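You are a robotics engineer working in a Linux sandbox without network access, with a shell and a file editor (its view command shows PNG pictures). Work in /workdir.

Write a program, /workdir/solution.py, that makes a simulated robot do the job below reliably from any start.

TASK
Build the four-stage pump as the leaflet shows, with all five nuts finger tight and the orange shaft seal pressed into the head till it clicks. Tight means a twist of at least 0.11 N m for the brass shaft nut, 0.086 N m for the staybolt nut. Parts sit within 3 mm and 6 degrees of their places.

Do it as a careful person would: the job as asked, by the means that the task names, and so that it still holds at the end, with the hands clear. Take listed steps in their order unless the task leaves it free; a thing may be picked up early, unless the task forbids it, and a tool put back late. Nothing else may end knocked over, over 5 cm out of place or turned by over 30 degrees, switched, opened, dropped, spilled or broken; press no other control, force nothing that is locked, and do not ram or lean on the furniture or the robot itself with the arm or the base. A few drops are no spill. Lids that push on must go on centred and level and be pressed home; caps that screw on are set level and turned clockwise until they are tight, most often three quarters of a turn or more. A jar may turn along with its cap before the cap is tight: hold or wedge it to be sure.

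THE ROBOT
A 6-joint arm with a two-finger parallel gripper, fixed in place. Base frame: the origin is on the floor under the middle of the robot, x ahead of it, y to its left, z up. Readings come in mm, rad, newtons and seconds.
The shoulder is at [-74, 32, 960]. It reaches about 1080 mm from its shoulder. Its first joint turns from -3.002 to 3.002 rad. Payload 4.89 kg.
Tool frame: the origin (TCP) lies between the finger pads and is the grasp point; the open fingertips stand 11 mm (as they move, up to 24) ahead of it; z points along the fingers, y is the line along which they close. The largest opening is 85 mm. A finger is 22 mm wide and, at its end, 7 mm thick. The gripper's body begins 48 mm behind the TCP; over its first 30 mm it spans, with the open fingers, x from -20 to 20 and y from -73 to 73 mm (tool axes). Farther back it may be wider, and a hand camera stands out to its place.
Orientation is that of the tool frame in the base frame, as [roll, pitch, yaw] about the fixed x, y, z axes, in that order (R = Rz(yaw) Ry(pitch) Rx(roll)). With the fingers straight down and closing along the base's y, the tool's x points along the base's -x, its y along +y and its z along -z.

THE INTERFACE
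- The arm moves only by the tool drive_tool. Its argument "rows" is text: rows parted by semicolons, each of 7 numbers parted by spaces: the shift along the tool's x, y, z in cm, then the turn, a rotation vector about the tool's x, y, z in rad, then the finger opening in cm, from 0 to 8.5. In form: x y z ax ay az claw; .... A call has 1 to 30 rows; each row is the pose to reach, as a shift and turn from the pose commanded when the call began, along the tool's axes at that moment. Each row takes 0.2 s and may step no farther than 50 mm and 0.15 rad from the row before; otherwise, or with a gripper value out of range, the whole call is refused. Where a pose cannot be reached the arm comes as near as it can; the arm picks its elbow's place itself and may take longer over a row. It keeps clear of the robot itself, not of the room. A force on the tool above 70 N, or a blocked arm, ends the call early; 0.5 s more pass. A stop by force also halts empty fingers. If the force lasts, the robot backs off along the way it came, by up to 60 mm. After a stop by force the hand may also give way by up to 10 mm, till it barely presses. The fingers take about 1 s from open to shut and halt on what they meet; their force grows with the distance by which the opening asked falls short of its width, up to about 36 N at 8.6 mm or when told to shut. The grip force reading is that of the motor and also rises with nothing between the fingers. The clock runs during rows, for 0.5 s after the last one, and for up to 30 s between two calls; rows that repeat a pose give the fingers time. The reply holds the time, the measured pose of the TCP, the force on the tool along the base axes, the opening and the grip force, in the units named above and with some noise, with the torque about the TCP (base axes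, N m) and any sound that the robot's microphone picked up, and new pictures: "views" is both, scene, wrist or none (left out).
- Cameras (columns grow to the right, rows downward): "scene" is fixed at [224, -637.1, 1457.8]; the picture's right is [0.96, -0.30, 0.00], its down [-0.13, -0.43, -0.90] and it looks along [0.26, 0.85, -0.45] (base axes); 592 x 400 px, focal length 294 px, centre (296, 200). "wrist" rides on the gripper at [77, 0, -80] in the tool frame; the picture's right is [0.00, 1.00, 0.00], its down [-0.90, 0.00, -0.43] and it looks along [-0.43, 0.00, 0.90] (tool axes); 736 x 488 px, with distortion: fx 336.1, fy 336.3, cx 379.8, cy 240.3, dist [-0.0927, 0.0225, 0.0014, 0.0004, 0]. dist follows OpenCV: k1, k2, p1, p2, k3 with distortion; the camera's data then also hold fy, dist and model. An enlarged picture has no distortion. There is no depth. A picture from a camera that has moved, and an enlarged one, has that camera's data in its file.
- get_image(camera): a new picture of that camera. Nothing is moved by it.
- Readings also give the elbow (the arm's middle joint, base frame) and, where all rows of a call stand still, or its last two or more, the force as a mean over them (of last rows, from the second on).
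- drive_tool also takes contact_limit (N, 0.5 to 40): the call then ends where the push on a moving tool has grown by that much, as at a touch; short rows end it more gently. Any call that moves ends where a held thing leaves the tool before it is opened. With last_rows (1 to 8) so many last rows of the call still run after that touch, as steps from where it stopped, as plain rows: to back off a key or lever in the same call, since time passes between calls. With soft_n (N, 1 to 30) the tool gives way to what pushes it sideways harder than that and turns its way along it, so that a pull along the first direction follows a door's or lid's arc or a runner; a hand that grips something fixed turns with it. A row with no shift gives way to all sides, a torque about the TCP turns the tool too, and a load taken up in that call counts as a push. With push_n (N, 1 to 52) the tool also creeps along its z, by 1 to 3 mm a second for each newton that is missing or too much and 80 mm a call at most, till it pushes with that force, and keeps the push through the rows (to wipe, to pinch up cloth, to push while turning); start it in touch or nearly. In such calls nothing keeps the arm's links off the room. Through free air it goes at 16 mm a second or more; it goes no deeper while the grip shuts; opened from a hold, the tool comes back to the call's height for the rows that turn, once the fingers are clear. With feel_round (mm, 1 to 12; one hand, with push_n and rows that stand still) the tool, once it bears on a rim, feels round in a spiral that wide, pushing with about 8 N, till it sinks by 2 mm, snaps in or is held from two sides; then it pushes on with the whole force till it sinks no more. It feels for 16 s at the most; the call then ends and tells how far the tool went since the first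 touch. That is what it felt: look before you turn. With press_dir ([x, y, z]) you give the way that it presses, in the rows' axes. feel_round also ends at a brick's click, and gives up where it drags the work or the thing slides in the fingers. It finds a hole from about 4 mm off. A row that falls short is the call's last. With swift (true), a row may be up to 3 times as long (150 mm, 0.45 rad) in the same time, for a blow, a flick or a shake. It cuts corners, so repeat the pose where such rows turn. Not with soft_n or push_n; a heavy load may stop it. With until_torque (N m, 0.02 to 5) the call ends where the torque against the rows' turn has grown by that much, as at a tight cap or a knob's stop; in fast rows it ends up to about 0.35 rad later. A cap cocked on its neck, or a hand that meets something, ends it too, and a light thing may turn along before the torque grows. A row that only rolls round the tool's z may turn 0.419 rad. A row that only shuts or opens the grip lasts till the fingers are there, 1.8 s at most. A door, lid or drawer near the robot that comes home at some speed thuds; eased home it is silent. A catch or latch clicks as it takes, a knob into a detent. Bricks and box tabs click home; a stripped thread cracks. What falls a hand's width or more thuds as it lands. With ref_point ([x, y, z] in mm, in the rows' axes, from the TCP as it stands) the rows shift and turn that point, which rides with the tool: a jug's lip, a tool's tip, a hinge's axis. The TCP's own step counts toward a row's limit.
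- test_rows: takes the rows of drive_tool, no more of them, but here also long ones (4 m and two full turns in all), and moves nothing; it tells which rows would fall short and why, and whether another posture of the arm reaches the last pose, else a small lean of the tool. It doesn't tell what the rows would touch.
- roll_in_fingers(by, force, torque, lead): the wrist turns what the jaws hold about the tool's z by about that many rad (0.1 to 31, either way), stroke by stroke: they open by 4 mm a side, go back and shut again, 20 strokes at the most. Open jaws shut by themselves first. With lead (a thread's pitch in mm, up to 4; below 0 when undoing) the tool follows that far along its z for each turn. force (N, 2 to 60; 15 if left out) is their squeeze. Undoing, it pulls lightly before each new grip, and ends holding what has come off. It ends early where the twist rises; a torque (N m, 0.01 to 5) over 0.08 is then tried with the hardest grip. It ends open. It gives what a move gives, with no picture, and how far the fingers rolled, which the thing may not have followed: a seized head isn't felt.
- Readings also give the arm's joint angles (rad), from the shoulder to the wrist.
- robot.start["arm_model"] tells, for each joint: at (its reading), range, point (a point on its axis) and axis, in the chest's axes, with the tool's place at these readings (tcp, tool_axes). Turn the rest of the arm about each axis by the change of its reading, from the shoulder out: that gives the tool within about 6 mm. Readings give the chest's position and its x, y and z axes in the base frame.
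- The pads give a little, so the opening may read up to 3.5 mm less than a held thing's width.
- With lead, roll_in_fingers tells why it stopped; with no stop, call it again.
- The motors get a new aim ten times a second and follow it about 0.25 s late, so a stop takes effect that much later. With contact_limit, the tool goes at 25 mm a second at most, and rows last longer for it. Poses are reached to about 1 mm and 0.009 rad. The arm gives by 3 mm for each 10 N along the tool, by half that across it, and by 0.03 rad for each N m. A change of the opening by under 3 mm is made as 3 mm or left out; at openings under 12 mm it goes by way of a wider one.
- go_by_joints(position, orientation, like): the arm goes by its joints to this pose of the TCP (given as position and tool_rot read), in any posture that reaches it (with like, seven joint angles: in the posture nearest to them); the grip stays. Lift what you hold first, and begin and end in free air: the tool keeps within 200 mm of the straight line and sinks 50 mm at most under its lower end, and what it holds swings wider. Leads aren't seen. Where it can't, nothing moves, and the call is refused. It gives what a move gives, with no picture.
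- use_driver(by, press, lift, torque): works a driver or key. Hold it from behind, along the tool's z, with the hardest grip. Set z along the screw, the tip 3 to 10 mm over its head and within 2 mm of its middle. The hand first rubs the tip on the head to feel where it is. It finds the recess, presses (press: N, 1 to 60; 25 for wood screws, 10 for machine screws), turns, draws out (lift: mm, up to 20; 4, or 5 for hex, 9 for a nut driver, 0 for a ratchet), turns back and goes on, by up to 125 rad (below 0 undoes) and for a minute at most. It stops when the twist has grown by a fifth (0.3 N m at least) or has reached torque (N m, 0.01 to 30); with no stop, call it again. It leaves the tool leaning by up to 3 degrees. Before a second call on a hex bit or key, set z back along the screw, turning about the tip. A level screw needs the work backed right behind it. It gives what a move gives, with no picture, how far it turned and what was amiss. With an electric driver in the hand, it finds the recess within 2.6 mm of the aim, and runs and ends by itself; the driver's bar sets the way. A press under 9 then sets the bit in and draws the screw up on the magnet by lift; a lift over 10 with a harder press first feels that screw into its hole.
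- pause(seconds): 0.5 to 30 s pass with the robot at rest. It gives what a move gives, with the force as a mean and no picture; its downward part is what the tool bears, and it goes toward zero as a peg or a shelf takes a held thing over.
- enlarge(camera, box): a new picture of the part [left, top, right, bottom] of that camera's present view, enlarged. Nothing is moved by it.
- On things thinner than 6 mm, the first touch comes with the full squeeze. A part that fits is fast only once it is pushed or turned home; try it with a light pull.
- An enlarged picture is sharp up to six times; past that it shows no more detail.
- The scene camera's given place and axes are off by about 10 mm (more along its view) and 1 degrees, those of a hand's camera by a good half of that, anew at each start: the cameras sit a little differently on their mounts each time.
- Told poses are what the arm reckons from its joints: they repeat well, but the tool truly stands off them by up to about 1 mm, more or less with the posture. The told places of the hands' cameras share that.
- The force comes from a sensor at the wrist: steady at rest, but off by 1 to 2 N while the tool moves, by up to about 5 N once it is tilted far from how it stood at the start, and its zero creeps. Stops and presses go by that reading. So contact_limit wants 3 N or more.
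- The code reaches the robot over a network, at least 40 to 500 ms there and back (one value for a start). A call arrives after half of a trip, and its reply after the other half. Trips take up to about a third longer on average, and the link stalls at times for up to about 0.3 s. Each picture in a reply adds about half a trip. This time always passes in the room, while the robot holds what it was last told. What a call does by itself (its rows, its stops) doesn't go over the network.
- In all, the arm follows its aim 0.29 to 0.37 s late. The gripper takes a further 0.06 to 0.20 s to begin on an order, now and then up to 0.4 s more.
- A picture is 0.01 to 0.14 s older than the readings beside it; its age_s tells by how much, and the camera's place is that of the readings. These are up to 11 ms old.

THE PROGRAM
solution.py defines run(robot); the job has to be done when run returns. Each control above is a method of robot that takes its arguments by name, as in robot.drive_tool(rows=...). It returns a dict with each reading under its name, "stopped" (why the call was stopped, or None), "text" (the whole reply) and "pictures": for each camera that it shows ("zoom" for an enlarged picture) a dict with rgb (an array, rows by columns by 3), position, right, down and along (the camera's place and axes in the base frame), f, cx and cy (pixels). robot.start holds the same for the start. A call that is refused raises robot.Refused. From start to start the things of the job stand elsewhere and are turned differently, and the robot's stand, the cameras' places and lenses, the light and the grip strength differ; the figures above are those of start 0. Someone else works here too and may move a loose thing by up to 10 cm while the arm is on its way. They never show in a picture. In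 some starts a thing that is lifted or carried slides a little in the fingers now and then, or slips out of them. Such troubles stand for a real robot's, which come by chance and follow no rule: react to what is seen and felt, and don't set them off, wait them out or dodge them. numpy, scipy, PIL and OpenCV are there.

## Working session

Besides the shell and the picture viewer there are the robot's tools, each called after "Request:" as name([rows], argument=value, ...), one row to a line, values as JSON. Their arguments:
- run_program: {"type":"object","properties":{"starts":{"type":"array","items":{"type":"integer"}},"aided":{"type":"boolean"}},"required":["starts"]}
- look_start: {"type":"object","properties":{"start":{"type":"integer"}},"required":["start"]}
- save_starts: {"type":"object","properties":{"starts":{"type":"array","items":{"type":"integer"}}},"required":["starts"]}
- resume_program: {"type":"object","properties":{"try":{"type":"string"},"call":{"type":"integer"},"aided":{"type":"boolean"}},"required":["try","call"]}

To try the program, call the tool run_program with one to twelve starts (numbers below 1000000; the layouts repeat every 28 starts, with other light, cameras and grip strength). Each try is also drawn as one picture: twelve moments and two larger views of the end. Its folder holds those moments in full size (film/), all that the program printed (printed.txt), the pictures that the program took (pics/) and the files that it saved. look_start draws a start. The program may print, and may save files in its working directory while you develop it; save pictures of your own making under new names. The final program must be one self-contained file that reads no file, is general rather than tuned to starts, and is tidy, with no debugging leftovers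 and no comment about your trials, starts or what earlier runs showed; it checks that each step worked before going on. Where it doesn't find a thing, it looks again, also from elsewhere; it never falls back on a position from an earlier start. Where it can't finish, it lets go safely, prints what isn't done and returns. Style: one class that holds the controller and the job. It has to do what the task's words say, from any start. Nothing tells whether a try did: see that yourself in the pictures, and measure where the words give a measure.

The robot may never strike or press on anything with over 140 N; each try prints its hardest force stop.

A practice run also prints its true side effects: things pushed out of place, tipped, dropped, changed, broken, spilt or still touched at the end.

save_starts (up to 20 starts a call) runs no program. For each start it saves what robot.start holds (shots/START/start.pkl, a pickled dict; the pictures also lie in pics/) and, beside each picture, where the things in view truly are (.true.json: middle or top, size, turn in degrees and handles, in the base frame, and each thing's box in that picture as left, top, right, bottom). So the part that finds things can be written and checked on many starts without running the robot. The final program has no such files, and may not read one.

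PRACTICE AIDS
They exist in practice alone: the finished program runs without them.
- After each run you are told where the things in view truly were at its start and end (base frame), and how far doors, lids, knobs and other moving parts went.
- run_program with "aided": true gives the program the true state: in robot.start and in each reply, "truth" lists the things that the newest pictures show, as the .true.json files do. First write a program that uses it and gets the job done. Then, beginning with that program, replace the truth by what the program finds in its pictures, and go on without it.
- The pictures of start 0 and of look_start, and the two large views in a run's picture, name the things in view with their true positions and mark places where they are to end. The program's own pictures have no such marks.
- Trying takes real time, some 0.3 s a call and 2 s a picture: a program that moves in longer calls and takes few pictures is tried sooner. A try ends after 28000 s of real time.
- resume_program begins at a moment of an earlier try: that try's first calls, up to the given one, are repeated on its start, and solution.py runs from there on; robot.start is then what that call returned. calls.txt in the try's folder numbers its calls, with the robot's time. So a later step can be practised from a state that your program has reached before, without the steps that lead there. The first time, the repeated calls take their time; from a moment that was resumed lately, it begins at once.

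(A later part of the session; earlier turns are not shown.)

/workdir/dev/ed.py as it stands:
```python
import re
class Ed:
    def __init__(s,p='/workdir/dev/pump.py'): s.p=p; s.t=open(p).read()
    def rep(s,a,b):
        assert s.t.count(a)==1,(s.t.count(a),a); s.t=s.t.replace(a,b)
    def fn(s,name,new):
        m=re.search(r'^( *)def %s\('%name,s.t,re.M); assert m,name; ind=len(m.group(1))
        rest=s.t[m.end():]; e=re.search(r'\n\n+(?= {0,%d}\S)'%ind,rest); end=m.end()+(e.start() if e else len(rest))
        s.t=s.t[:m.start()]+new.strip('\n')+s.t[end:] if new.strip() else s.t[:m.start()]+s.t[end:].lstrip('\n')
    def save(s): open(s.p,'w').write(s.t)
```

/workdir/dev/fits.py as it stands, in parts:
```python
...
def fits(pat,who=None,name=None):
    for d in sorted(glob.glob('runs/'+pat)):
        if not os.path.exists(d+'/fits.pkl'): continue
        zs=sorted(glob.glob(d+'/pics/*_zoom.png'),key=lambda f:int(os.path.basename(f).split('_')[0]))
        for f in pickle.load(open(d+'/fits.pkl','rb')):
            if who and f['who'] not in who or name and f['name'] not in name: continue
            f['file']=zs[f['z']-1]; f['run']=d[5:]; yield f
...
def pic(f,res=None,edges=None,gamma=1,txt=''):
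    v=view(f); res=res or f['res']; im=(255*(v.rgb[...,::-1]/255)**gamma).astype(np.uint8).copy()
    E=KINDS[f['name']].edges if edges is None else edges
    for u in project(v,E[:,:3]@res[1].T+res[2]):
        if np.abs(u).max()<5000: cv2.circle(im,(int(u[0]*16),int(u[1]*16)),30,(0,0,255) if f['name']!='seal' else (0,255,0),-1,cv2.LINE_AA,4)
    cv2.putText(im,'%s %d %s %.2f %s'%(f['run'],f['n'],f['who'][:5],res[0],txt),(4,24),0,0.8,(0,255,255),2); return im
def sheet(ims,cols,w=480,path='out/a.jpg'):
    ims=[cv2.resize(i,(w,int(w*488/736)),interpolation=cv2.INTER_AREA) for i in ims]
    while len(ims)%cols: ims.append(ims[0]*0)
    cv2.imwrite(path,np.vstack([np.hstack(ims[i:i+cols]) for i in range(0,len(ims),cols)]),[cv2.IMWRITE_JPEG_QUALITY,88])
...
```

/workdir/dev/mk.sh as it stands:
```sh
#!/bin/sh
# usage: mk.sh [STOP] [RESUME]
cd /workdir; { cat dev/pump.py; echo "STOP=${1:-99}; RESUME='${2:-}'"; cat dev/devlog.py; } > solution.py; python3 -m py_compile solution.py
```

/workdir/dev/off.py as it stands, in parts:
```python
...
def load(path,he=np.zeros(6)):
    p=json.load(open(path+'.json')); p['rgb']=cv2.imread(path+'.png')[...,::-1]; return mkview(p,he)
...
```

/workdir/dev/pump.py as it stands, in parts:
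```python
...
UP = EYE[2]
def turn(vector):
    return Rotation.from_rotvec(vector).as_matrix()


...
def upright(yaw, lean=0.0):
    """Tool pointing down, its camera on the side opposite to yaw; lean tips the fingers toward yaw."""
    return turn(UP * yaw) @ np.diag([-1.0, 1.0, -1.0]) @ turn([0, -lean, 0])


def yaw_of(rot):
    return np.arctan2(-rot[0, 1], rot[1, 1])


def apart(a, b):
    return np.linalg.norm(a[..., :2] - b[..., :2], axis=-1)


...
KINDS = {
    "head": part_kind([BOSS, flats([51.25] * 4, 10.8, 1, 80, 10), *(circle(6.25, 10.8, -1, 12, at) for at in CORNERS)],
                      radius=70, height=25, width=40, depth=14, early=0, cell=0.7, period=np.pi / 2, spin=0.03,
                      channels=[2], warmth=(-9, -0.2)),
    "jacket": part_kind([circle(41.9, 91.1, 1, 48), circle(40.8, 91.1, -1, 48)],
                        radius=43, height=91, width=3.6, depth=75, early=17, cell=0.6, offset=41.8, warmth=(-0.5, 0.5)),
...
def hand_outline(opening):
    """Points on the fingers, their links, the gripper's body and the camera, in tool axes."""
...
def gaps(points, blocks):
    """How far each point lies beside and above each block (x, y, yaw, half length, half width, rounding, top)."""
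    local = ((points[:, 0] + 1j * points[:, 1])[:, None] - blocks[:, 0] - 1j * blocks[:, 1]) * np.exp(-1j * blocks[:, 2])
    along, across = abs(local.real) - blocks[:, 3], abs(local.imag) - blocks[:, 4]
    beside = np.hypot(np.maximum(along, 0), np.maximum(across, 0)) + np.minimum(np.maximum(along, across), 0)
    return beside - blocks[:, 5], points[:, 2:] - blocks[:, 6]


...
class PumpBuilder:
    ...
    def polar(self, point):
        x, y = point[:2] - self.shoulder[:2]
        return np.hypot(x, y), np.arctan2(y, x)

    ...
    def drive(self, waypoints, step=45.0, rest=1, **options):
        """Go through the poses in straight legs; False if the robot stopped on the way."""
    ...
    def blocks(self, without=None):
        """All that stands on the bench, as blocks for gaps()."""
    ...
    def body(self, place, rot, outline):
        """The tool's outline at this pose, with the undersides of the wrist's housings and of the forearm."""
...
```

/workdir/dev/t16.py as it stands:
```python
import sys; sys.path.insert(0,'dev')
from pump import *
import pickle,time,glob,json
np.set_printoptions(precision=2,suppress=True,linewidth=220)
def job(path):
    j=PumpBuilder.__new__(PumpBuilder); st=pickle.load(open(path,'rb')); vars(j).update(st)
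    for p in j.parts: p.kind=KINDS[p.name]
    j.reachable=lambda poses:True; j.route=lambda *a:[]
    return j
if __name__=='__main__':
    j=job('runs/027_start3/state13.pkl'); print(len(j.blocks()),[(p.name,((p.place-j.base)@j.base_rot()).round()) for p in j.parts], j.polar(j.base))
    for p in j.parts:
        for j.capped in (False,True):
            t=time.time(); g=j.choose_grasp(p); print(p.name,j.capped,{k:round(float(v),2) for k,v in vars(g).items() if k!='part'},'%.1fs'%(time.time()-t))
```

```bash
cd /workdir && python3 - <<'E'
import sys; sys.path.insert(0,'dev')
from ed import Ed
e=Ed()
e.rep('''        self.drive([(self.aim[0], upright(self.yaw + angle)) for angle in np.linspace(error, -0.1 * np.sign(error), 12)])
''','''        pressed = self.aim[0] - 1.5 * UP
        self.drive([(pressed, upright(self.yaw + angle)) for angle in np.linspace(error, -0.15 * np.sign(error), 12)])
''')
e.save()
import pickle
st=pickle.load(open('dev/s18.pkl','rb')); 
import numpy as np
from types import SimpleNamespace as R
from pump import KINDS
st['parts']+=[R(name='impeller',kind=KINDS['impeller'],place=np.array([0,900,740.]),yaw=0,foiled=[]),R(name='jacket',kind=KINDS['jacket'],place=np.array([351,979,740.]),yaw=0,foiled=[])]
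pickle.dump(st,open('dev/s18.pkl','wb'))
E
sh dev/mk.sh 11 /workdir/dev/s18.pkl
```

```text
(no output)
```

Request:
resume_program(try="027_start18", call=297, aided=true)

```text
start 18: the program ran to its end; ended at 476 s after 10 calls; force stops 0; side effects: none; picture: runs/029_start18/film.png
truly, at the start (base frame, mm): stage chamber middle [431.0, 672.0, 753.0], turned 128.0 degrees; stage impeller middle [504.0, 277.0, 746.0], turned 26.0 degrees; stage chamber middle [189.0, 750.0, 753.0], turned 40.0 degrees; stage impeller middle [610.0, 345.0, 746.0], turned 176.0 degrees; spacer sleeve middle [279.0, 643.0, 745.0], turned -58.0 degrees; stage chamber middle [365.0, 797.0, 753.0], turned 69.0 degrees; stage impeller middle [889.0, 262.0, 746.0], turned -45.0 degrees; spacer sleeve middle [345.0, 525.0, 745.0], turned -66.0 degrees; stage chamber middle [578.0, 612.0, 753.0], turned 64.0 degrees; stage impeller middle [786.0, 292.0, 746.0], turned 80.0 degrees; outer jacket middle [352.0, 979.0, 786.0], turned 33.0 degrees; pump head middle [713.0, 496.0, 752.0], turned -55.0 degrees; brass shaft nut middle [325.0, 573.0, 745.0], turned 46.0 degrees; orange shaft seal middle [738.0, 356.0, 745.0], turned 123.0 degrees; staybolt nut middle [739.0, 69.0, 745.0], turned -164.0 degrees; staybolt nut middle [597.0, 252.0, 745.0], turned 171.0 degrees
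truly, at the end (base frame, mm): stage chamber middle [471.0, 471.0, 818.0], turned 121.0 degrees; stage chamber middle [470.0, 471.0, 796.0], turned 14.0 degrees; stage chamber middle [471.0, 471.0, 862.0], turned 54.0 degrees; stage impeller middle [470.0, 470.0, 862.0], turned 19.0 degrees; stage chamber middle [471.0, 471.0, 840.0], turned 68.0 degrees; outer jacket middle [352.0, 979.0, 786.0], turned 33.0 degrees; pump head middle [713.0, 496.0, 752.0], turned -55.0 degrees; brass shaft nut middle [325.0, 573.0, 745.0], turned 46.0 degrees; orange shaft seal middle [738.0, 356.0, 745.0], turned 123.0 degrees; staybolt nut middle [597.0, 252.0, 745.0], turned 171.0 degrees; staybolt nut middle [525.0, 190.0, 745.0], turned 40.0 degrees; staybolt nut middle [685.0, 285.0, 745.0], turned -34.0 degrees; leaflet middle [708.0, 794.0, 873.0], turned -42.0 degrees
Stopped: dev stop. Not done: shaft nut, jacket, head, staybolt nut, staybolt nut, staybolt nut, staybolt nut, seal.
[]
```

```bash
cd /workdir && cut -c1-150 runs/029_start18/log.txt | sed -e 's/  */ /g' | head -24
```

```text
 0 460.0 SURVEY [] 0.0
 0 460.0 SURVEYED missing [] 9 base [469.66 470.46 739.67] 0.7859732898326296
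 0 460.0 STEP 10 impeller
 1 460.0 drive [452.3 453.7 956.4] F [0.2, 0.2, 0.1] w 66.0 
 2 461.7 fit find_on_pump impeller 0.67 [469.73 470.72 866.09] d [ 0.07 0.26 10.42] turn [ 1.3 -0.82 10.24]
 2 461.7 ONPUMP [-0.13 0.24 10.42] yaw -4.7 [('impeller', [0.0, -0.0, 132.0], 1)]
 3 461.7 drive [468.8 470.6 955.5] F [-0.3, -0.3, 0.2] w 29.9 
 4 463.9 drive {'contact_limit': 5} [469.6 470.3 911.7] F [-0.1, 0.0, 0.4] w 29.9 
 5 466.5 drive {'contact_limit': 3} [469.9 470.7 899.6] F [-0.1, -0.2, 0.7] w 29.9 stopped in row 11: the force on the tool changed by as much 
 6 469.2 drive [470. 470.7 898.2] F [0.2, 0.0, 0.0] w 29.9 
 7 472.5 drive [470.6 470.5 950.3] F [-0.4, -0.1, -0.1] w 29.9 
 8 473.7 drive [451.6 452.5 955.9] F [0.0, 0.0, -0.1] w 49.9 
 9 475.5 fit find_on_pump impeller 0.56 [469.95 470.84 856.19] d [0.29 0.39 0.52] turn [-0.03 0.21 3.16]
 9 475.5 ONPUMP [-0.07 0.48 0.52] yaw -11.8 [('impeller', [0.0, -0.0, 122.0], 0)]
 9 475.5 STEP 11 shaft nut
```

```bash
cd /workdir && sh dev/mk.sh
```

```text
(no output)
```

Request:
run_program(starts=[51,52,53,54,55,31,46,28,30,34,37,47], aided=false)

```text
start 51: the program ran to its end; ended at 1733 s after 489 calls; force stops 0; side effects: none; picture: runs/030_start51/film.png
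truly, at the start (base frame, mm): stage chamber middle [683.0, -4.0, 753.0], turned 62.0 degrees; stage impeller middle [395.0, -362.0, 746.0], turned -23.0 degrees; spacer sleeve middle [365.0, -18.0, 745.0], turned 138.0 degrees; stage chamber middle [434.0, 309.0, 753.0], turned 42.0 degrees; stage impeller middle [482.0, -621.0, 746.0], turned -93.0 degrees; spacer sleeve middle [668.0, -160.0, 745.0], turned 162.0 degrees; stage chamber middle [505.0, 155.0, 753.0], turned -134.0 degrees; stage impeller middle [488.0, -291.0, 746.0], turned -99.0 degrees; spacer sleeve middle [787.0, 171.0, 745.0], turned 79.0 degrees; stage chamber middle [623.0, 164.0, 753.0], turned 167.0 degrees; stage impeller middle [730.0, -449.0, 746.0], turned -161.0 degrees; outer jacket middle [715.0, 356.0, 786.0], turned 151.0 degrees; pump head middle [622.0, -258.0, 752.0], turned 23.0 degrees; brass shaft nut middle [688.0, 78.0, 745.0], turned -172.0 degrees; orange shaft seal middle [641.0, -108.0, 745.0], turned 53.0 degrees; staybolt nut middle [389.0, -236.0, 745.0], turned 169.0 degrees
truly, at the end (base frame, mm): outer jacket middle [515.0, -100.0, 829.0], turned 131.0 degrees; pump head middle [515.0, -100.0, 884.0], turned 90.0 degrees; orange shaft seal middle [515.0, -100.0, 897.0], turned 7.0 degrees; staybolt nut middle [475.0, -60.0, 889.0], turned 49.0 degrees; staybolt nut middle [555.0, -60.0, 889.0], turned 75.0 degrees; staybolt nut middle [475.0, -140.0, 889.0], turned 30.0 degrees; staybolt nut middle [555.0, -140.0, 889.0], turned -129.0 degrees
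The pump is built.
[]

start 52: the program ran to its end; ended at 1651 s after 488 calls; force stops 0; side effects: none; picture: runs/030_start52/film.png
truly, at the start (base frame, mm): stage chamber middle [449.0, -158.0, 753.0], turned 78.0 degrees; stage impeller middle [577.0, -537.0, 746.0], turned 11.0 degrees; spacer sleeve middle [666.0, -378.0, 745.0], turned -117.0 degrees; stage chamber middle [662.0, -100.0, 753.0], turned 42.0 degrees; stage impeller middle [260.0, -407.0, 746.0], turned -44.0 degrees; stage chamber middle [626.0, -224.0, 753.0], turned -47.0 degrees; stage impeller middle [260.0, -637.0, 746.0], turned 146.0 degrees; stage chamber middle [578.0, -31.0, 753.0], turned -61.0 degrees; stage impeller middle [407.0, -561.0, 746.0], turned -5.0 degrees; outer jacket middle [786.0, -308.0, 786.0], turned 123.0 degrees; pump head middle [363.0, -770.0, 752.0], turned -76.0 degrees; brass shaft nut middle [293.0, -324.0, 745.0], turned 111.0 degrees; orange shaft seal middle [325.0, -272.0, 745.0], turned 139.0 degrees; staybolt nut middle [354.0, -479.0, 745.0], turned 112.0 degrees; staybolt nut middle [317.0, -440.0, 745.0], turned -12.0 degrees; staybolt nut middle [227.0, -514.0, 745.0], turned -2.0 degrees
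truly, at the end (base frame, mm): outer jacket middle [435.0, -364.0, 829.0], turned 110.0 degrees; pump head middle [436.0, -364.0, 884.0], turned -45.0 degrees; orange shaft seal middle [436.0, -364.0, 897.0], turned 161.0 degrees; staybolt nut middle [435.0, -421.0, 889.0], turned -110.0 degrees; staybolt nut middle [492.0, -364.0, 889.0], turned 153.0 degrees; staybolt nut middle [435.0, -308.0, 889.0], turned 178.0 degrees; staybolt nut middle [378.0, -364.0, 889.0], turned -10.0 degrees
The pump is built.
[]

start 53: the program ran to its end; ended at 1703 s after 498 calls; force stops 0; side effects: none; picture: runs/030_start53/film.png
truly, at the start (base frame, mm): stage chamber middle [342.0, 838.0, 753.0], turned -123.0 degrees; stage impeller middle [835.0, 485.0, 746.0], turned 87.0 degrees; spacer sleeve middle [523.0, 367.0, 745.0], turned -46.0 degrees; stage chamber middle [582.0, 694.0, 753.0], turned -26.0 degrees; stage impeller middle [729.0, 363.0, 746.0], turned -41.0 degrees; spacer sleeve middle [421.0, 725.0, 745.0], turned 146.0 degrees; stage chamber middle [318.0, 686.0, 753.0], turned -134.0 degrees; stage impeller middle [468.0, 320.0, 746.0], turned 92.0 degrees; spacer sleeve middle [514.0, 833.0, 745.0], turned 108.0 degrees; stage chamber middle [408.0, 420.0, 753.0], turned 101.0 degrees; stage impeller middle [581.0, 411.0, 746.0], turned -73.0 degrees; outer jacket middle [209.0, 879.0, 786.0], turned 2.0 degrees; pump head middle [636.0, 268.0, 752.0], turned 177.0 degrees; brass shaft nut middle [155.0, 622.0, 745.0], turned 73.0 degrees; orange shaft seal middle [783.0, 261.0, 745.0], turned 40.0 degrees; staybolt nut middle [881.0, 325.0, 745.0], turned -29.0 degrees
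truly, at the end (base frame, mm): outer jacket middle [470.0, 541.0, 829.0], turned -21.0 degrees; pump head middle [470.0, 541.0, 884.0], turned -136.0 degrees; orange shaft seal middle [471.0, 541.0, 897.0], turned 76.0 degrees; staybolt nut middle [470.0, 484.0, 889.0], turned 138.0 degrees; staybolt nut middle [470.0, 598.0, 889.0], turned 62.0 degrees; staybolt nut middle [527.0, 541.0, 889.0], turned -143.0 degrees; staybolt nut middle [414.0, 541.0, 889.0], turned -146.0 degrees
The pump is built.
['7:the grip missed the impeller', '11:the shaft nut slipped out of the fingers']

start 54: the program ran to its end; ended at 1672 s after 490 calls; force stops 0; side effects: none; picture: runs/030_start54/film.png
truly, at the start (base frame, mm): stage chamber middle [528.0, 695.0, 753.0], turned -24.0 degrees; stage impeller middle [576.0, 247.0, 746.0], turned 164.0 degrees; spacer sleeve middle [413.0, 719.0, 745.0], turned 126.0 degrees; stage chamber middle [377.0, 896.0, 753.0], turned 62.0 degrees; stage impeller middle [695.0, 355.0, 746.0], turned -129.0 degrees; spacer sleeve middle [414.0, 794.0, 745.0], turned 80.0 degrees; stage chamber middle [255.0, 702.0, 753.0], turned 177.0 degrees; stage impeller middle [456.0, 334.0, 746.0], turned -32.0 degrees; spacer sleeve middle [418.0, 657.0, 745.0], turned 43.0 degrees; stage chamber middle [352.0, 489.0, 753.0], turned 100.0 degrees; stage impeller middle [807.0, 343.0, 746.0], turned 121.0 degrees; outer jacket middle [286.0, 974.0, 786.0], turned -145.0 degrees; pump head middle [703.0, 538.0, 752.0], turned -67.0 degrees; brass shaft nut middle [222.0, 579.0, 745.0], turned -14.0 degrees; orange shaft seal middle [505.0, 281.0, 745.0], turned -79.0 degrees; staybolt nut middle [855.0, 498.0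, 745.0], turned 87.0 degrees
truly, at the end (base frame, mm): outer jacket middle [470.0, 541.0, 829.0], turned -160.0 degrees; pump head middle [471.0, 541.0, 884.0], turned -45.0 degrees; orange shaft seal middle [471.0, 541.0, 897.0], turned -53.0 degrees; staybolt nut middle [470.0, 484.0, 889.0], turned -102.0 degrees; staybolt nut middle [470.0, 598.0, 889.0], turned -58.0 degrees; staybolt nut middle [527.0, 541.0, 889.0], turned -82.0 degrees; staybolt nut middle [414.0, 541.0, 889.0], turned 94.0 degrees; leaflet middle [707.0, 805.0, 873.0], turned -45.0 degrees
The pump is built.
['1:the impeller slipped out of the fingers']

start 55: the program ran to its end; ended at 1665 s after 495 calls; force stops 0; side effects: none; picture: runs/030_start55/film.png
truly, at the start (base frame, mm): stage chamber middle [316.0, 904.0, 753.0], turned -168.0 degrees; stage impeller middle [615.0, 192.0, 746.0], turned -174.0 degrees; spacer sleeve middle [287.0, 535.0, 745.0], turned -36.0 degrees; stage chamber middle [220.0, 811.0, 753.0], turned 17.0 degrees; stage impeller middle [475.0, 397.0, 746.0], turned -45.0 degrees; spacer sleeve middle [315.0, 489.0, 745.0], turned -161.0 degrees; stage chamber middle [141.0, 677.0, 753.0], turned 168.0 degrees; stage impeller middle [434.0, 329.0, 746.0], turned 143.0 degrees; stage chamber middle [313.0, 727.0, 753.0], turned 30.0 degrees; stage impeller middle [688.0, 322.0, 746.0], turned 56.0 degrees; outer jacket middle [58.0, 779.0, 786.0], turned 31.0 degrees; pump head middle [679.0, 479.0, 752.0], turned -54.0 degrees; brass shaft nut middle [391.0, 812.0, 745.0], turned 89.0 degrees; orange shaft seal middle [712.0, 641.0, 745.0], turned 14.0 degrees; staybolt nut middle [785.0, 401.0, 745.0], turned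 0.0 degrees; staybolt nut middle [650.0, 594.0, 745.0], turned 91.0 degrees
truly, at the end (base frame, mm): outer jacket middle [435.0, 577.0, 829.0], turned -5.0 degrees; pump head middle [436.0, 576.0, 884.0], turned -45.0 degrees; orange shaft seal middle [436.0, 576.0, 897.0], turned 36.0 degrees; staybolt nut middle [435.0, 633.0, 889.0], turned -179.0 degrees; staybolt nut middle [435.0, 520.0, 889.0], turned -102.0 degrees; staybolt nut middle [378.0, 576.0, 889.0], turned 35.0 degrees; staybolt nut middle [491.0, 576.0, 889.0], turned -140.0 degrees
The pump is built.
['3:the grip missed the chamber']

start 31: the program ran to its end; ended at 1725 s after 485 calls; force stops 0; side effects: none; picture: runs/030_start31/film.png
truly, at the start (base frame, mm): stage chamber middle [325.0, 556.0, 753.0], turned 135.0 degrees; stage impeller middle [568.0, 231.0, 746.0], turned -133.0 degrees; spacer sleeve middle [538.0, 620.0, 745.0], turned 128.0 degrees; stage chamber middle [297.0, 715.0, 753.0], turned 149.0 degrees; stage impeller middle [678.0, 166.0, 746.0], turned 67.0 degrees; stage chamber middle [198.0, 569.0, 753.0], turned 135.0 degrees; stage impeller middle [593.0, 321.0, 746.0], turned -62.0 degrees; spacer sleeve middle [588.0, 632.0, 745.0], turned 155.0 degrees; stage chamber middle [97.0, 677.0, 753.0], turned 43.0 degrees; stage impeller middle [937.0, 355.0, 746.0], turned -41.0 degrees; outer jacket middle [409.0, 809.0, 786.0], turned 157.0 degrees; pump head middle [725.0, 448.0, 752.0], turned -55.0 degrees; orange shaft seal middle [513.0, 375.0, 745.0], turned 120.0 degrees; staybolt nut middle [817.0, 265.0, 745.0], turned 60.0 degrees; staybolt nut middle [667.0, 345.0, 745.0], turned -98.0 degrees; staybolt nut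 middle [646.0, 541.0, 745.0], turned 72.0 degrees
truly, at the end (base frame, mm): outer jacket middle [470.0, 470.0, 829.0], turned 135.0 degrees; pump head middle [470.0, 471.0, 884.0], turned -45.0 degrees; orange shaft seal middle [470.0, 471.0, 897.0], turned 46.0 degrees; staybolt nut middle [470.0, 527.0, 889.0], turned -118.0 degrees; staybolt nut middle [527.0, 470.0, 889.0], turned 39.0 degrees; staybolt nut middle [413.0, 470.0, 889.0], turned -86.0 degrees; staybolt nut middle [470.0, 414.0, 889.0], turned -162.0 degrees
The pump is built.
[]

start 46: the program ran to its end; ended at 1781 s after 516 calls; force stops 0; side effects: none; picture: runs/030_start46/film.png
truly, at the start (base frame, mm): stage chamber middle [431.0, 672.0, 753.0], turned 128.0 degrees; stage impeller middle [504.0, 277.0, 746.0], turned 26.0 degrees; stage chamber middle [189.0, 750.0, 753.0], turned 40.0 degrees; stage impeller middle [610.0, 345.0, 746.0], turned 176.0 degrees; stage chamber middle [365.0, 797.0, 753.0], turned 69.0 degrees; stage impeller middle [889.0, 262.0, 746.0], turned -45.0 degrees; spacer sleeve middle [345.0, 525.0, 745.0], turned -66.0 degrees; stage chamber middle [578.0, 612.0, 753.0], turned 64.0 degrees; stage impeller middle [786.0, 292.0, 746.0], turned 80.0 degrees; outer jacket middle [352.0, 979.0, 786.0], turned 33.0 degrees; pump head middle [713.0, 496.0, 752.0], turned -55.0 degrees; orange shaft seal middle [738.0, 356.0, 745.0], turned 123.0 degrees; staybolt nut middle [739.0, 69.0, 745.0], turned -164.0 degrees; staybolt nut middle [597.0, 252.0, 745.0], turned 171.0 degrees; staybolt nut middle [525.0, 190.0, 745.0], turned 40.0 degrees; staybolt nut middle [685.0, 285.0, 745.0], turned -34.0 degrees
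truly, at the end (base frame, mm): outer jacket middle [470.0, 470.0, 829.0], turned 3.0 degrees; pump head middle [471.0, 470.0, 884.0], turned -45.0 degrees; orange shaft seal middle [471.0, 470.0, 897.0], turned 148.0 degrees; staybolt nut middle [414.0, 470.0, 889.0], turned 25.0 degrees; staybolt nut middle [527.0, 470.0, 889.0], turned -21.0 degrees; staybolt nut middle [470.0, 414.0, 889.0], turned -102.0 degrees; staybolt nut middle [470.0, 527.0, 889.0], turned 121.0 degrees
The pump is built.
['9:the fingers were stopped above the chamber', "9:the chamber isn't where it was"]

start 28: the program ran to its end; ended at 1753 s after 519 calls; force stops 0; side effects: none; picture: runs/030_start28/film.png
truly, at the start (base frame, mm): stage chamber middle [346.0, 728.0, 753.0], turned 143.0 degrees; stage impeller middle [879.0, 433.0, 746.0], turned -80.0 degrees; spacer sleeve middle [275.0, 799.0, 745.0], turned 145.0 degrees; stage chamber middle [539.0, 805.0, 753.0], turned 57.0 degrees; stage impeller middle [793.0, 496.0, 746.0], turned -73.0 degrees; spacer sleeve middle [299.0, 537.0, 745.0], turned 77.0 degrees; stage chamber middle [138.0, 725.0, 753.0], turned 52.0 degrees; stage impeller middle [440.0, 461.0, 746.0], turned 36.0 degrees; spacer sleeve middle [231.0, 891.0, 745.0], turned 140.0 degrees; stage chamber middle [63.0, 870.0, 753.0], turned -169.0 degrees; stage impeller middle [547.0, 427.0, 746.0], turned -161.0 degrees; outer jacket middle [393.0, 950.0, 786.0], turned 44.0 degrees; pump head middle [687.0, 632.0, 752.0], turned 104.0 degrees; brass shaft nut middle [287.0, 958.0, 745.0], turned 174.0 degrees; orange shaft seal middle [484.0, 736.0, 745.0], turned 68.0 degrees; staybolt nut middle [606.0, 539.0, 745.0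], turned -163.0 degrees
truly, at the end (base frame, mm): outer jacket middle [470.0, 612.0, 829.0], turned 29.0 degrees; pump head middle [471.0, 611.0, 884.0], turned 135.0 degrees; orange shaft seal middle [471.0, 611.0, 897.0], turned 67.0 degrees; staybolt nut middle [470.0, 668.0, 889.0], turned 3.0 degrees; staybolt nut middle [470.0, 555.0, 889.0], turned 79.0 degrees; staybolt nut middle [414.0, 612.0, 889.0], turned -32.0 degrees; staybolt nut middle [527.0, 612.0, 889.0], turned 39.0 degrees
The pump is built.
[]

start 30: the program ran to its end; ended at 1935 s after 525 calls; force stops 0; side effects: none; picture: runs/030_start30/film.png
truly, at the start (base frame, mm): stage chamber middle [111.0, 777.0, 753.0], turned -36.0 degrees; stage impeller middle [733.0, 141.0, 746.0], turned -37.0 degrees; spacer sleeve middle [385.0, 759.0, 745.0], turned -119.0 degrees; stage chamber middle [354.0, 857.0, 753.0], turned -7.0 degrees; stage impeller middle [347.0, 660.0, 746.0], turned 17.0 degrees; spacer sleeve middle [185.0, 668.0, 745.0], turned -166.0 degrees; stage chamber middle [332.0, 489.0, 753.0], turned -61.0 degrees; stage impeller middle [670.0, 518.0, 746.0], turned -125.0 degrees; spacer sleeve middle [180.0, 739.0, 745.0], turned -102.0 degrees; stage chamber middle [248.0, 605.0, 753.0], turned -172.0 degrees; stage impeller middle [553.0, 299.0, 746.0], turned -154.0 degrees; outer jacket middle [217.0, 935.0, 786.0], turned 109.0 degrees; pump head middle [857.0, 481.0, 752.0], turned 116.0 degrees; brass shaft nut middle [271.0, 733.0, 745.0], turned 42.0 degrees; orange shaft seal middle [617.0, 472.0, 745.0], turned -40.0 degrees; staybolt nut middle [672.0, 359.0, 745.0], turned -51.0 degrees
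truly, at the end (base frame, mm): outer jacket middle [470.0, 541.0, 829.0], turned 77.0 degrees; pump head middle [471.0, 541.0, 884.0], turned 135.0 degrees; orange shaft seal middle [471.0, 541.0, 897.0], turned -29.0 degrees; staybolt nut middle [414.0, 541.0, 889.0], turned 155.0 degrees; staybolt nut middle [527.0, 541.0, 889.0], turned -144.0 degrees; staybolt nut middle [470.0, 484.0, 889.0], turned 77.0 degrees; staybolt nut middle [470.0, 598.0, 889.0], turned 60.0 degrees; leaflet middle [723.0, 803.0, 873.0], turned -38.0 degrees
The pump is built.
['2:the sleeve slipped out of the fingers', "7:the impeller isn't where it was", '10:the impeller slipped out of the fingers']

start 34: the program ran to its end; ended at 1689 s after 467 calls; force stops 0; side effects: none; picture: runs/030_start34/film.png
truly, at the start (base frame, mm): stage chamber middle [76.0, 770.0, 753.0], turned -117.0 degrees; stage impeller middle [668.0, 236.0, 746.0], turned 157.0 degrees; spacer sleeve middle [184.0, 780.0, 745.0], turned 65.0 degrees; stage chamber middle [396.0, 942.0, 753.0], turned -3.0 degrees; stage impeller middle [343.0, 447.0, 746.0], turned 103.0 degrees; spacer sleeve middle [526.0, 648.0, 745.0], turned 121.0 degrees; stage chamber middle [329.0, 827.0, 753.0], turned -49.0 degrees; stage impeller middle [783.0, 371.0, 746.0], turned 22.0 degrees; spacer sleeve middle [410.0, 748.0, 745.0], turned 145.0 degrees; stage chamber middle [253.0, 652.0, 753.0], turned -108.0 degrees; stage impeller middle [537.0, 360.0, 746.0], turned 8.0 degrees; outer jacket middle [99.0, 911.0, 786.0], turned 43.0 degrees; pump head middle [840.0, 253.0, 752.0], turned -62.0 degrees; brass shaft nut middle [295.0, 560.0, 745.0], turned -173.0 degrees; staybolt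 nut middle [609.0, 300.0, 745.0], turned 48.0 degrees; staybolt nut middle [651.0, 459.0, 745.0], turned 28.0 degrees
truly, at the end (base frame, mm): outer jacket middle [435.0, 576.0, 829.0], turned -2.0 degrees; pump head middle [435.0, 577.0, 884.0], turned -45.0 degrees; orange shaft seal middle [435.0, 577.0, 897.0], turned -32.0 degrees; staybolt nut middle [435.0, 520.0, 889.0], turned -43.0 degrees; staybolt nut middle [491.0, 576.0, 889.0], turned -143.0 degrees; staybolt nut middle [378.0, 576.0, 889.0], turned -146.0 degrees; staybolt nut middle [435.0, 633.0, 889.0], turned 62.0 degrees
The pump is built.
['LEANT@211', 'LEANT@212']

start 37: the program ran to its end; ended at 1141 s after 647 calls; force stops 0; side effects: none; picture: runs/030_start37/film.png
truly, at the start (base frame, mm): stage chamber middle [415.0, 789.0, 753.0], turned -169.0 degrees; stage impeller middle [536.0, 426.0, 746.0], turned 46.0 degrees; spacer sleeve middle [547.0, 760.0, 745.0], turned -87.0 degrees; stage chamber middle [290.0, 866.0, 753.0], turned 100.0 degrees; stage impeller middle [357.0, 336.0, 746.0], turned 62.0 degrees; spacer sleeve middle [525.0, 575.0, 745.0], turned -51.0 degrees; stage chamber middle [220.0, 546.0, 753.0], turned -134.0 degrees; stage impeller middle [736.0, 229.0, 746.0], turned -168.0 degrees; spacer sleeve middle [238.0, 668.0, 745.0], turned 135.0 degrees; stage chamber middle [187.0, 764.0, 753.0], turned -106.0 degrees; stage impeller middle [510.0, 252.0, 746.0], turned 42.0 degrees; outer jacket middle [181.0, 937.0, 786.0], turned 45.0 degrees; pump head middle [603.0, 526.0, 752.0], turned -55.0 degrees; brass shaft nut middle [296.0, 426.0, 745.0], turned -89.0 degrees; orange shaft seal middle [532.0, 668.0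, 745.0], turned 29.0 degrees; staybolt nut middle [345.0, 412.0, 745.0], turned -55.0 degrees
truly, at the end (base frame, mm): stage chamber middle [400.0, 541.0, 862.0], turned 75.0 degrees; outer jacket middle [399.0, 541.0, 829.0], turned -71.0 degrees; pump head middle [523.0, 735.0, 752.0], turned 10.0 degrees; staybolt nut middle [700.0, 358.0, 745.0], turned -9.0 degrees
Stopped: no head was found. Not done: head, staybolt nut, staybolt nut, staybolt nut, staybolt nut, seal.
['2:the grip missed the sleeve', '6:the chamber slipped out of the fingers', '13:the head slipped out of the fingers', "13:the head isn't on the pump"]

start 47: the program ran to its end; ended at 1806 s after 517 calls; force stops 0; side effects: none; picture: runs/030_start47/film.png
truly, at the start (base frame, mm): stage chamber middle [794.0, -545.0, 753.0], turned -102.0 degrees; stage impeller middle [387.0, -483.0, 746.0], turned -146.0 degrees; spacer sleeve middle [670.0, -309.0, 745.0], turned -138.0 degrees; stage chamber middle [930.0, -423.0, 753.0], turned 112.0 degrees; stage impeller middle [465.0, -419.0, 746.0], turned 4.0 degrees; spacer sleeve middle [650.0, -218.0, 745.0], turned -16.0 degrees; stage chamber middle [689.0, -453.0, 753.0], turned 114.0 degrees; stage impeller middle [309.0, -848.0, 746.0], turned 116.0 degrees; spacer sleeve middle [709.0, -184.0, 745.0], turned -116.0 degrees; stage chamber middle [570.0, -367.0, 753.0], turned -35.0 degrees; stage impeller middle [298.0, -616.0, 746.0], turned -51.0 degrees; outer jacket middle [975.0, -223.0, 786.0], turned -144.0 degrees; pump head middle [649.0, -668.0, 752.0], turned 64.0 degrees; brass shaft nut middle [791.0, -215.0, 745.0], turned -59.0 degrees; orange shaft seal middle [482.0, -759.0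, 745.0], turned -106.0 degrees; staybolt nut middle [448.0, -603.0, 745.0], turned -83.0 degrees
truly, at the end (base frame, mm): outer jacket middle [541.0, -540.0, 829.0], turned 121.0 degrees; pump head middle [541.0, -541.0, 884.0], turned 45.0 degrees; orange shaft seal middle [541.0, -541.0, 897.0], turned -73.0 degrees; staybolt nut middle [541.0, -597.0, 889.0], turned -49.0 degrees; staybolt nut middle [484.0, -541.0, 889.0], turned 49.0 degrees; staybolt nut middle [598.0, -541.0, 889.0], turned 33.0 degrees; staybolt nut middle [541.0, -484.0, 889.0], turned 57.0 degrees; leaflet middle [796.0, -801.0, 873.0], turned -138.0 degrees
The pump is built.
['0:the grip missed the chamber']
```

```bash
cd /workdir; awk '$1>=203 && $1<=216' runs/030_start34/log.txt | sed -e 's/  */ /g' | cut -c1-330; echo; awk '/STEP 13/{p=1} p' runs/030_start37/log.txt | sed -e 's/  */ /g' | cut -c1-190 | head -50
```

```text
 203 406.8 PICK chamber [396.56 942.4 740.21] r 1001 {'swing': 1.05, 'lean': 0.45, 'ahead': 6.0, 'direct': 0.0, 'cost': 63.13, 'opening': 85.0}
 204 406.8 drive [396.3 942.2 868.5] F [0.8, -0.3, 0.4] w 85.1 
 205 412.6 fit sight chamber 0.85 [396.77 942.4 740.33] d [0.21 0. 0.12] turn [0. 0. 0.]
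 206 412.6 drive {'contact_limit': 6} [396.5 941.9 764.1] F [0.7, -0.1, 0.2] w 85.1 
 207 418.5 drive [396.5 941.9 764.3] F [0.1, -0.7, 0.9] w 75.9 
 208 420.4 drive [396.5 942.1 784.1] F [0.2, 0.0, -2.0] w 75.9 
 208 422.1 SET DOWN
 210 422.1 drive [328.7 765.7 799.1] F [1.7, 0.1, -2.1] w 75.9 
 211 426.0 drive {'contact_limit': 5} [328.9 766.1 764.3] F [0.5, 0.3, 0.1] w 75.9 the forearm leant on something, up to 12 N | stopped in row 2: the force on the tool changed by as much as was asked; the commanded pose now lies on the row's line, as fa
 211 428.9 LETGO chamber [-209.74 60.13 0. ] held [ 9.96 -0. 21.94]
 212 428.9 drive [328.9 766.1 764.3] F [0.0, -0.1, 0.3] w 85.1 the forearm leant on something, up to 5 N
 213 430.8 drive [328.6 766. 868.8] F [-0.3, 0.4, -0.1] w 85.1 
 214 432.5 PICK chamber [328.88 766.71 740.21] r 813 {'swing': 0.87, 'lean': 0.0, 'ahead': 0.0, 'direct': 1.0, 'cost': 5.01, 'opening': 85.0}
 215 432.5 drive [328.5 767. 866.5] F [1.2, -0.5, -0.1] w 85.1 
 216 435.6 fit sight chamber 0.93 [328.75 766.67 740.37] d [-0.13 -0.03 0.16] turn [0. 0. 0.]

 336 767.1 STEP 13 head
 338 767.1 PICK head [603.55 524.43 739.78] r 755 {'swing': 0.0, 'lean': 0.0, 'ahead': 0.0, 'direct': 1.0, 'cost': 0.02, 'opening': 56.0}
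 339 767.1 drive [604.4 523.4 875. ] F [0.5, 0.3, 0.9] w 55.9 
 340 771.3 fit sight head 0.87 [602.93 525.77 739.79] d [-0.62 1.33 0.01] turn [ 0. 0. -0.01]
 341 771.3 drive {'contact_limit': 6} [602.6 526.1 776.8] F [0.8, 0.5, 1.0] w 55.9 
 342 776.8 drive [602.6 525.9 776.8] F [0.6, 0.5, 1.9] w 40.1 
 343 778.7 drive [602.6 525.7 796.7] F [0.7, 0.7, -2.8] w 40.1 
 344 780.3 drive [399.7 540.8 962.1] F [1.1, 0.9, 0.7] w 7.2 stopped in row 12: the held thing left the tool; the commanded pose is now the measured one
 344 783.5 SETBACK the head slipped out of the fingers
 344 783.5 STEP 13 head
 345 783.5 drive [381.9 523.2 955.7] F [1.1, 0.5, 1.1] w 49.7 
 346 785.1 fit find_on_pump head 0.11 [399.94 540.29 880.1 ] d [ 0.53 -0.53 7.32] turn [0.24 0.13 0.02]
 347 785.1 drive [415.6 521.9 956.2] F [-0.1, 0.7, 0.6] w 49.7 
 348 790.0 fit find_on_pump head 0.12 [399.92 541.3 875.81] d [0.51 0.48 3.03] turn [ 0.36 -0.23 -0.06]
 349 790.0 drive [384.9 553.5 955.6] F [1.0, 0.0, 1.0] w 49.7 
 350 797.0 drive [380.5 556.5 955.5] F [0.9, 0.3, 0.7] w 49.7 
 351 798.7 fit find_on_pump head 0.06 [399.35 539.83 878.59] d [-0.07 -0.99 5.81] turn [-0.44 -0.44 0.15]
 351 798.7 SETBACK the head isn't on the pump
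 352 798.7 drive [380.5 556.5 955.5] F [0.8, 0.2, 0.5] w 49.7 
 352 800.4 STEP 13 head
 352 800.4 SURVEY ['head'] 0.0
 353 800.4 drive [ 351.1 464.6 1100.2] F [0.0, 0.7, 0.6] w 85.2 
 359 805.8 drive [ 372.5 486.2 1099.3] F [0.4, 0.1, 0.6] w 85.2 
 365 809.2 fit identify head 0.32 [525.33 734.58 739.89] d [ 0.03 -0.7 0.11] turn [ 0. 0. 20.48]
 366 809.2 drive [ 167.9 715. 1100.2] F [0.2, 0.3, 0.7] w 85.2 
 372 815.0 drive [ 580.4 277.9 1098.8] F [0.6, 1.2, 0.7] w 85.2 
 378 822.0 drive [ 351.7 684.9 1100.9] F [0.5, 0.5, 0.0] w 85.2 
 384 828.1 fit identify head 0.38 [526.98 738.14 739.72] d [ 2.83 3.56 -0.06] turn [ 0. 0. 10.53]
 385 828.1 drive [ 559.8 463.7 1099.2] F [0.3, 1.5, 1.0] w 85.2 
 391 833.8 fit identify head 0.31 [525.82 736.23 739.76] d [ 0.39 0.05 -0.02] turn [ 0. 0. 10.04]
 392 833.8 drive [ 193.1 510.5 1099.8] F [0.9, 0.6, 0.8] w 85.2 
 398 840.0 drive [ 387.8 295.9 1099.3] F [0.3, 0.7, 0.7] w 85.2 
 404 845.1 drive [ 122.3 777.7 1100.2] F [0.7, 0.0, 0.4] w 85.2 
 410 852.0 drive [ 774.4 282.7 1100.3] F [0.9, 0.8, 1.2] w 85.2 
 411 860.2 drive [ 786.7 247.6 1099.4] F [0.7, 0.9, 0.8] w 85.2 
 417 861.5 drive [ 132.2 760.4 1099.6] F [1.1, 0.3, 0.6] w 85.2 
 418 870.1 drive [ -20.7 758.4 1099.3] F [0.4, 0.3, 0.1] w 85.2 
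 424 872.0 drive [ 609.9 195.8 1098.8] F [0.4, 0.6, 0.6] w 85.2 
 425 880.5 drive [ 612.8 92.9 1099.4] F [0.2, 0.7, 0.7] w 85.2 
 430 882.2 SURVEYED missing ['head'] 5 base [399.42 540.82 739.78] 0.7794954834621927
 430 882.2 SURVEY ['head'] 0
 431 882.2 drive [ 372.1 486.7 1099.5] F [0.7, -0.2, 0.1] w 85.2 
 437 888.5 fit identify head 0.31 [525.64 734.81 739.77] d [ 0.07 -0.24 -0.01] turn [ 0. 0. 20.3]
 438 888.5 drive [ 168.3 715.1 1100.2] F [0.4, -0.2, -0.3] w 85.2 
 444 894.4 drive [ 580.2 277.9 1099.6] F [0.8, 0.5, 0.7] w 85.2 
 450 901.6 drive [ 351.6 684.7 1099.4] F [0.4, -0.5, 0.3] w 85.2 
 456 908.0 fit identify head 0.38 [528.18 736.26 739.76] d [ 4.41 1.77 -0.02] turn [ 0. 0. 10.11]
 457 908.0 drive [ 559.5 463.4 1099.9] F [0.3, 0.6, 0.6] w 85.2 
 463 914.0 fit identify head 0.31 [524.58 736. 739.78] d [-0.9 -0.05 -0. ] turn [ 0. 0. 10.29]
 464 914.0 drive [ 193.3 511.4 1099.9] F [0.5, 0.7, 0.7] w 85.2 
```

View /workdir/runs/030_start37/film.png

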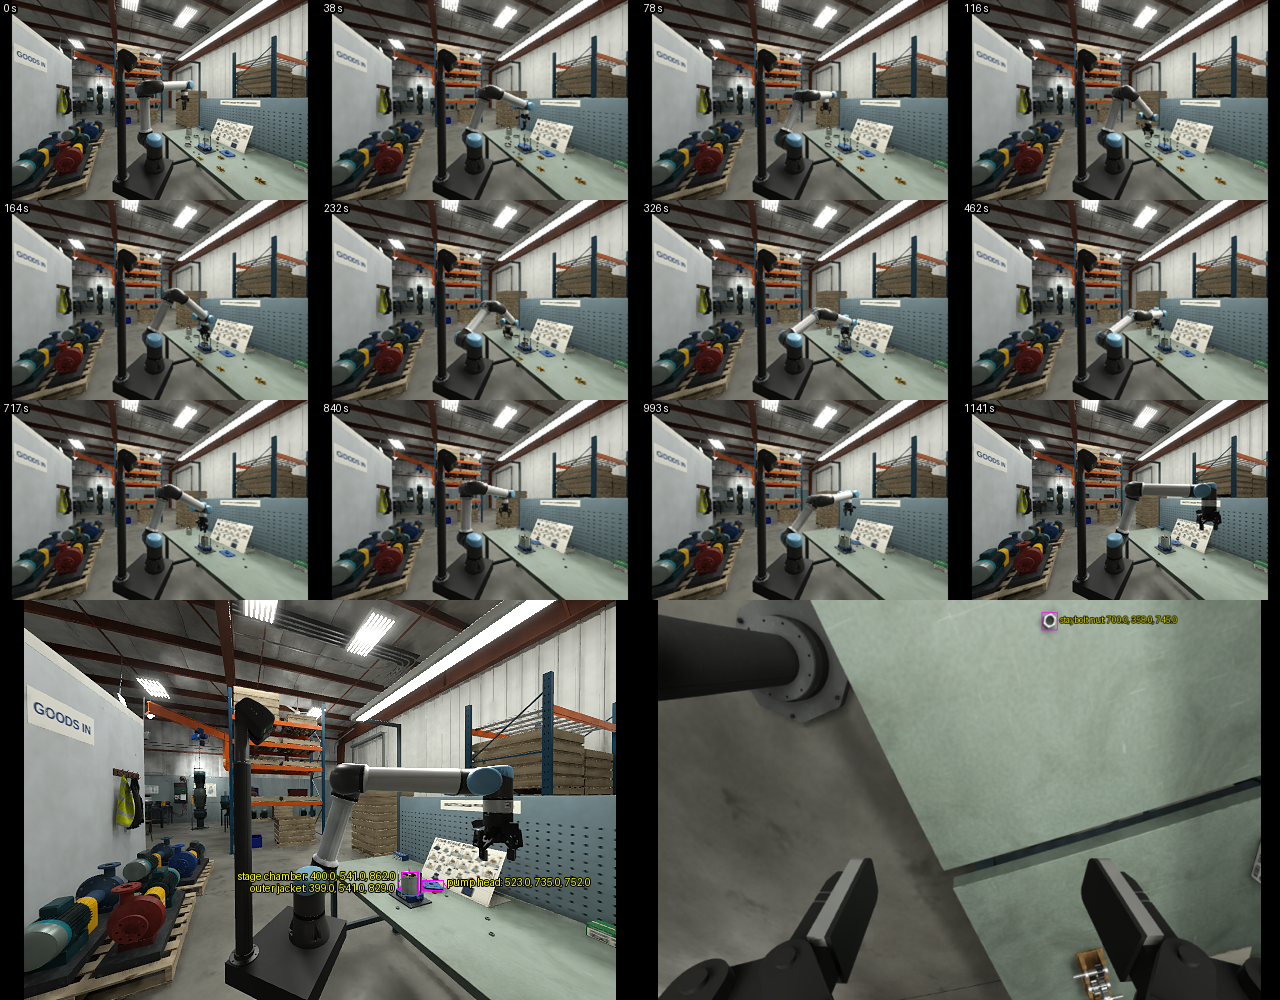

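```bash
cd /workdir && python3 - <<'E'
import sys; sys.path.insert(0,'dev')
from fits import *
F=[f for f in fits('030_start37',['identify','sight'],['head'])]
sheet([pic(f) for f in (F[1:5] if len(F)>4 else F)],2,w=600)
E
```

```text
(no output)
```

View /workdir/out/a.jpg

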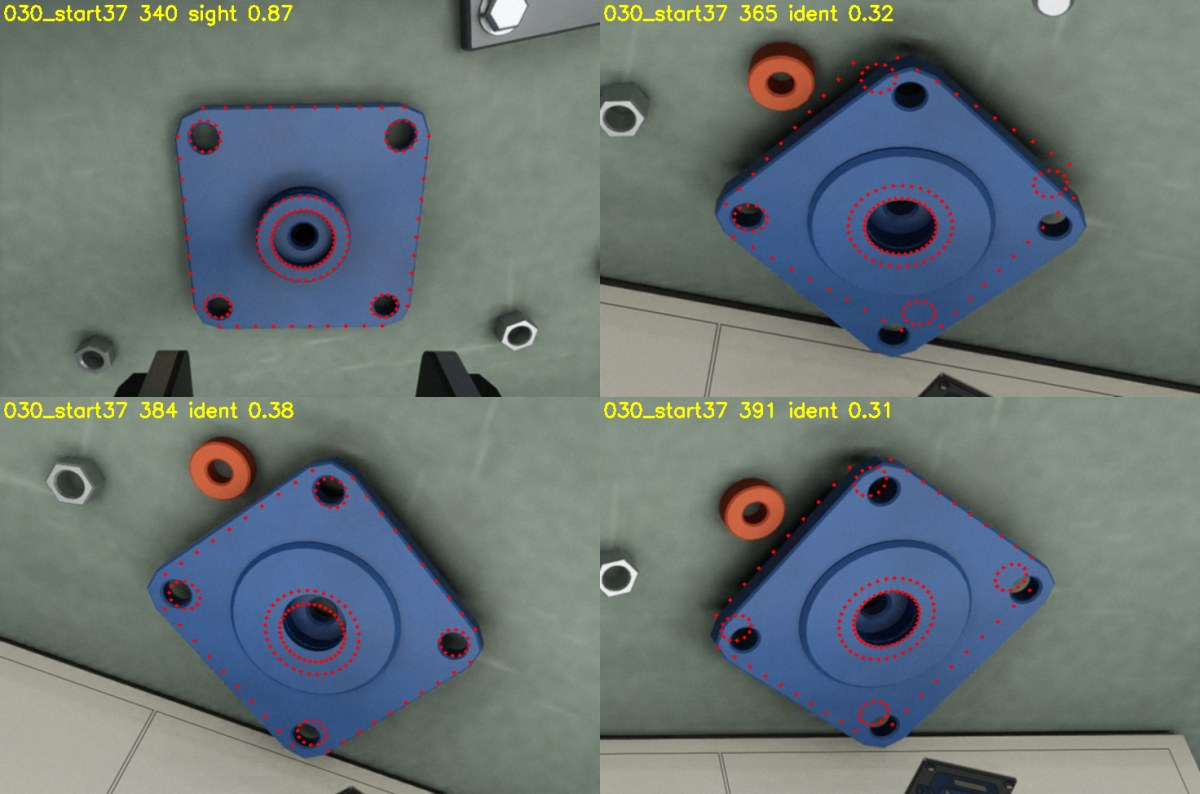

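```bash
cd /workdir && grep -n "leant" -h runs/0*/log.txt | cut -c1-140 | head; cat > dev/t18.py <<'E'
import sys; sys.path.insert(0,'dev')
from t16 import *
from fits import fits
j=job('runs/030_start34/state06.pkl')
F=list(fits('030_start34',['sight'],['chamber'])); f=[f for f in F if f['n']==205][0]
print(f['tool'], j.base, j.shoulder)
rot=f['tool'][1]; p0=f['tool'][0]; p=np.array([328.9,766.1,764.3])
rot=turn(UP*(j.polar(p)[1]-yaw_of(rot)))@rot
j.parts=[q for q in j.parts if apart(q.place,p0)>20]
B=j.blocks(); P=j.body(p,rot,hand_outline(85)); G=np.maximum(*gaps(P,B)); i,k=np.unravel_index(G.argmin(),G.shape); print(G.min(),i,len(hand_outline(85)),P[i],B[k])
n=len(hand_outline(85)); print(P[n:].reshape(27,20,3)[:,:4].mean(1)+[0,0,54]); print(B[:13])
st=pickle.load(open('shots/6/start.pkl','rb')); print(st['arm_model']); print(st['chest position'])
E
python3 dev/t18.py; ls runs/030_start34/film; sed -n 209,213p runs/030_start34/calls.txt
```

```text
231: 226  434.5     drive {'contact_limit': 5} [328.2 798.1 798.4] F [1.3, 0.2, -3.4] w 75.9 the forearm leant on something, up to 77 N | ha
215: 211  426.0     drive {'contact_limit': 5} [328.9 766.1 764.3] F [0.5, 0.3, 0.1] w 75.9 the forearm leant on something, up to 12 N | sto
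217: 212  428.9     drive  [328.9 766.1 764.3] F [0.0, -0.1, 0.3] w 85.1 the forearm leant on something, up to 5 N
(array([396.3, 942.2, 868.5]), array([[-0.45, -0.86,  0.22],
       [-0.78,  0.5 ,  0.38],
       [-0.43, -0.  , -0.9 ]])) [434.77 575.69 740.21] [ 60.1  -0.1 960. ]
10.468408240057911 2 363 [293.68 794.07 759.03] [328.37 827.92   0.     0.     0.    38.   765.21]
[[ 293.76  666.88  982.21]
 [ 286.33  654.21  975.24]
 [ 278.9   641.55  968.28]
 [ 271.47  628.89  961.31]
 [ 264.04  616.22  954.35]
 [ 256.61  603.56  947.39]
 [ 249.18  590.9   940.42]
 [ 241.75  578.23  933.46]
 [ 234.32  565.57  926.49]
 [ 248.04  588.95  939.35]
 [ 264.96  579.02  939.35]
 [ 281.89  569.09  939.35]
 [ 298.82  559.16  939.35]
 [ 315.74  549.22  939.35]
 [ 332.67  539.29  939.35]
 [ 349.6   529.36  939.35]
 [ 366.52  519.43  939.35]
 [ 383.45  509.5   939.35]
 [ 357.57  524.68  939.35]
 [ 345.18  502.81  958.52]
 [ 332.78  480.95  977.68]
 [ 320.39  459.08  996.84]
 [ 307.99  437.22 1016.01]
 [ 295.6   415.35 1035.17]
 [ 283.21  393.48 1054.34]
 [ 270.81  371.62 1073.5 ]
 [ 258.42  349.75 1092.67]]
[[434.77 575.69   0.78  75.    80.     0.   749.21]
 [434.77 575.69   0.78  52.    52.     0.   787.21]
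 [434.77 575.69   0.78  16.    77.     0.   785.21]
 [434.77 575.69   0.78   0.     0.    44.   875.21]
 [434.77 575.69   0.     0.     0.     7.   911.21]
 [491.34 575.64   0.     0.     0.     5.   894.21]
 [434.82 632.26   0.     0.     0.     5.   894.21]
 [434.72 519.12   0.     0.     0.     5.   894.21]
 [378.2  575.74   0.     0.     0.     5.   894.21]
 [527.4  572.07   0.     0.     0.     8.   756.21]
 [431.32 668.33   0.     0.     0.     8.   756.21]
 [438.22 483.06   0.     0.     0.     8.   756.21]
 [342.14 579.31   0.     0.     0.     8.   756.21]]
{'at': [0.57823, 0.22113, 0.0, 1.42628, 1.64794, 1.57045, 0.57788], 'range': [[-2.96706, 2.96706], [-1.65806, 1.95477], [0.0, 0.0], [0.03491, 2.86234], [-1.15192, 4.76475], [-2.96706, 2.96706], [-3.05433, 3.05433]], 'point': [[60.0, 0.0, 0.0], [-15.4, 115.6, 0.0], [-15.4, 115.6, 0.0], [134.2, 56.8, 414.7], [461.5, 270.5, 384.7], [392.1, 376.8, 384.7], [475.9, 431.5, 284.7]], 'axis': [[0.0, 0.0, 1.0], [-0.5466, 0.8374, 0.0], [0.0, 0.0, 0.0], [-0.5466, 0.8374, 0.0], [0.5466, -0.8374, 0.0], [-0.8374, -0.5466, -0.0007], [0.0004, 0.0007, -1.0]], 'slides': [False, False, False, False, False, False, False], 'tcp': [475.9, 431.6, 142.7], 'tool_axes': [[-1.0, -0.0005, -0.0004], [-0.0005, 1.0, 0.0007], [0.0004, 0.0007, -1.0]]}
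[0.2, -0.0, 959.9]
00_0s.png
01_43s.png
02_81s.png
03_139s.png
04_205s.png
05_295s.png
06_418s.png
07_662s.png
08_901s.png
09_1221s.png
10_1466s.png
11_1689s.png
209 423.1 s test_rows
210 426.0 s drive_tool
211 428.9 s drive_tool
212 430.8 s drive_tool
213 432.5 s drive_tool
```

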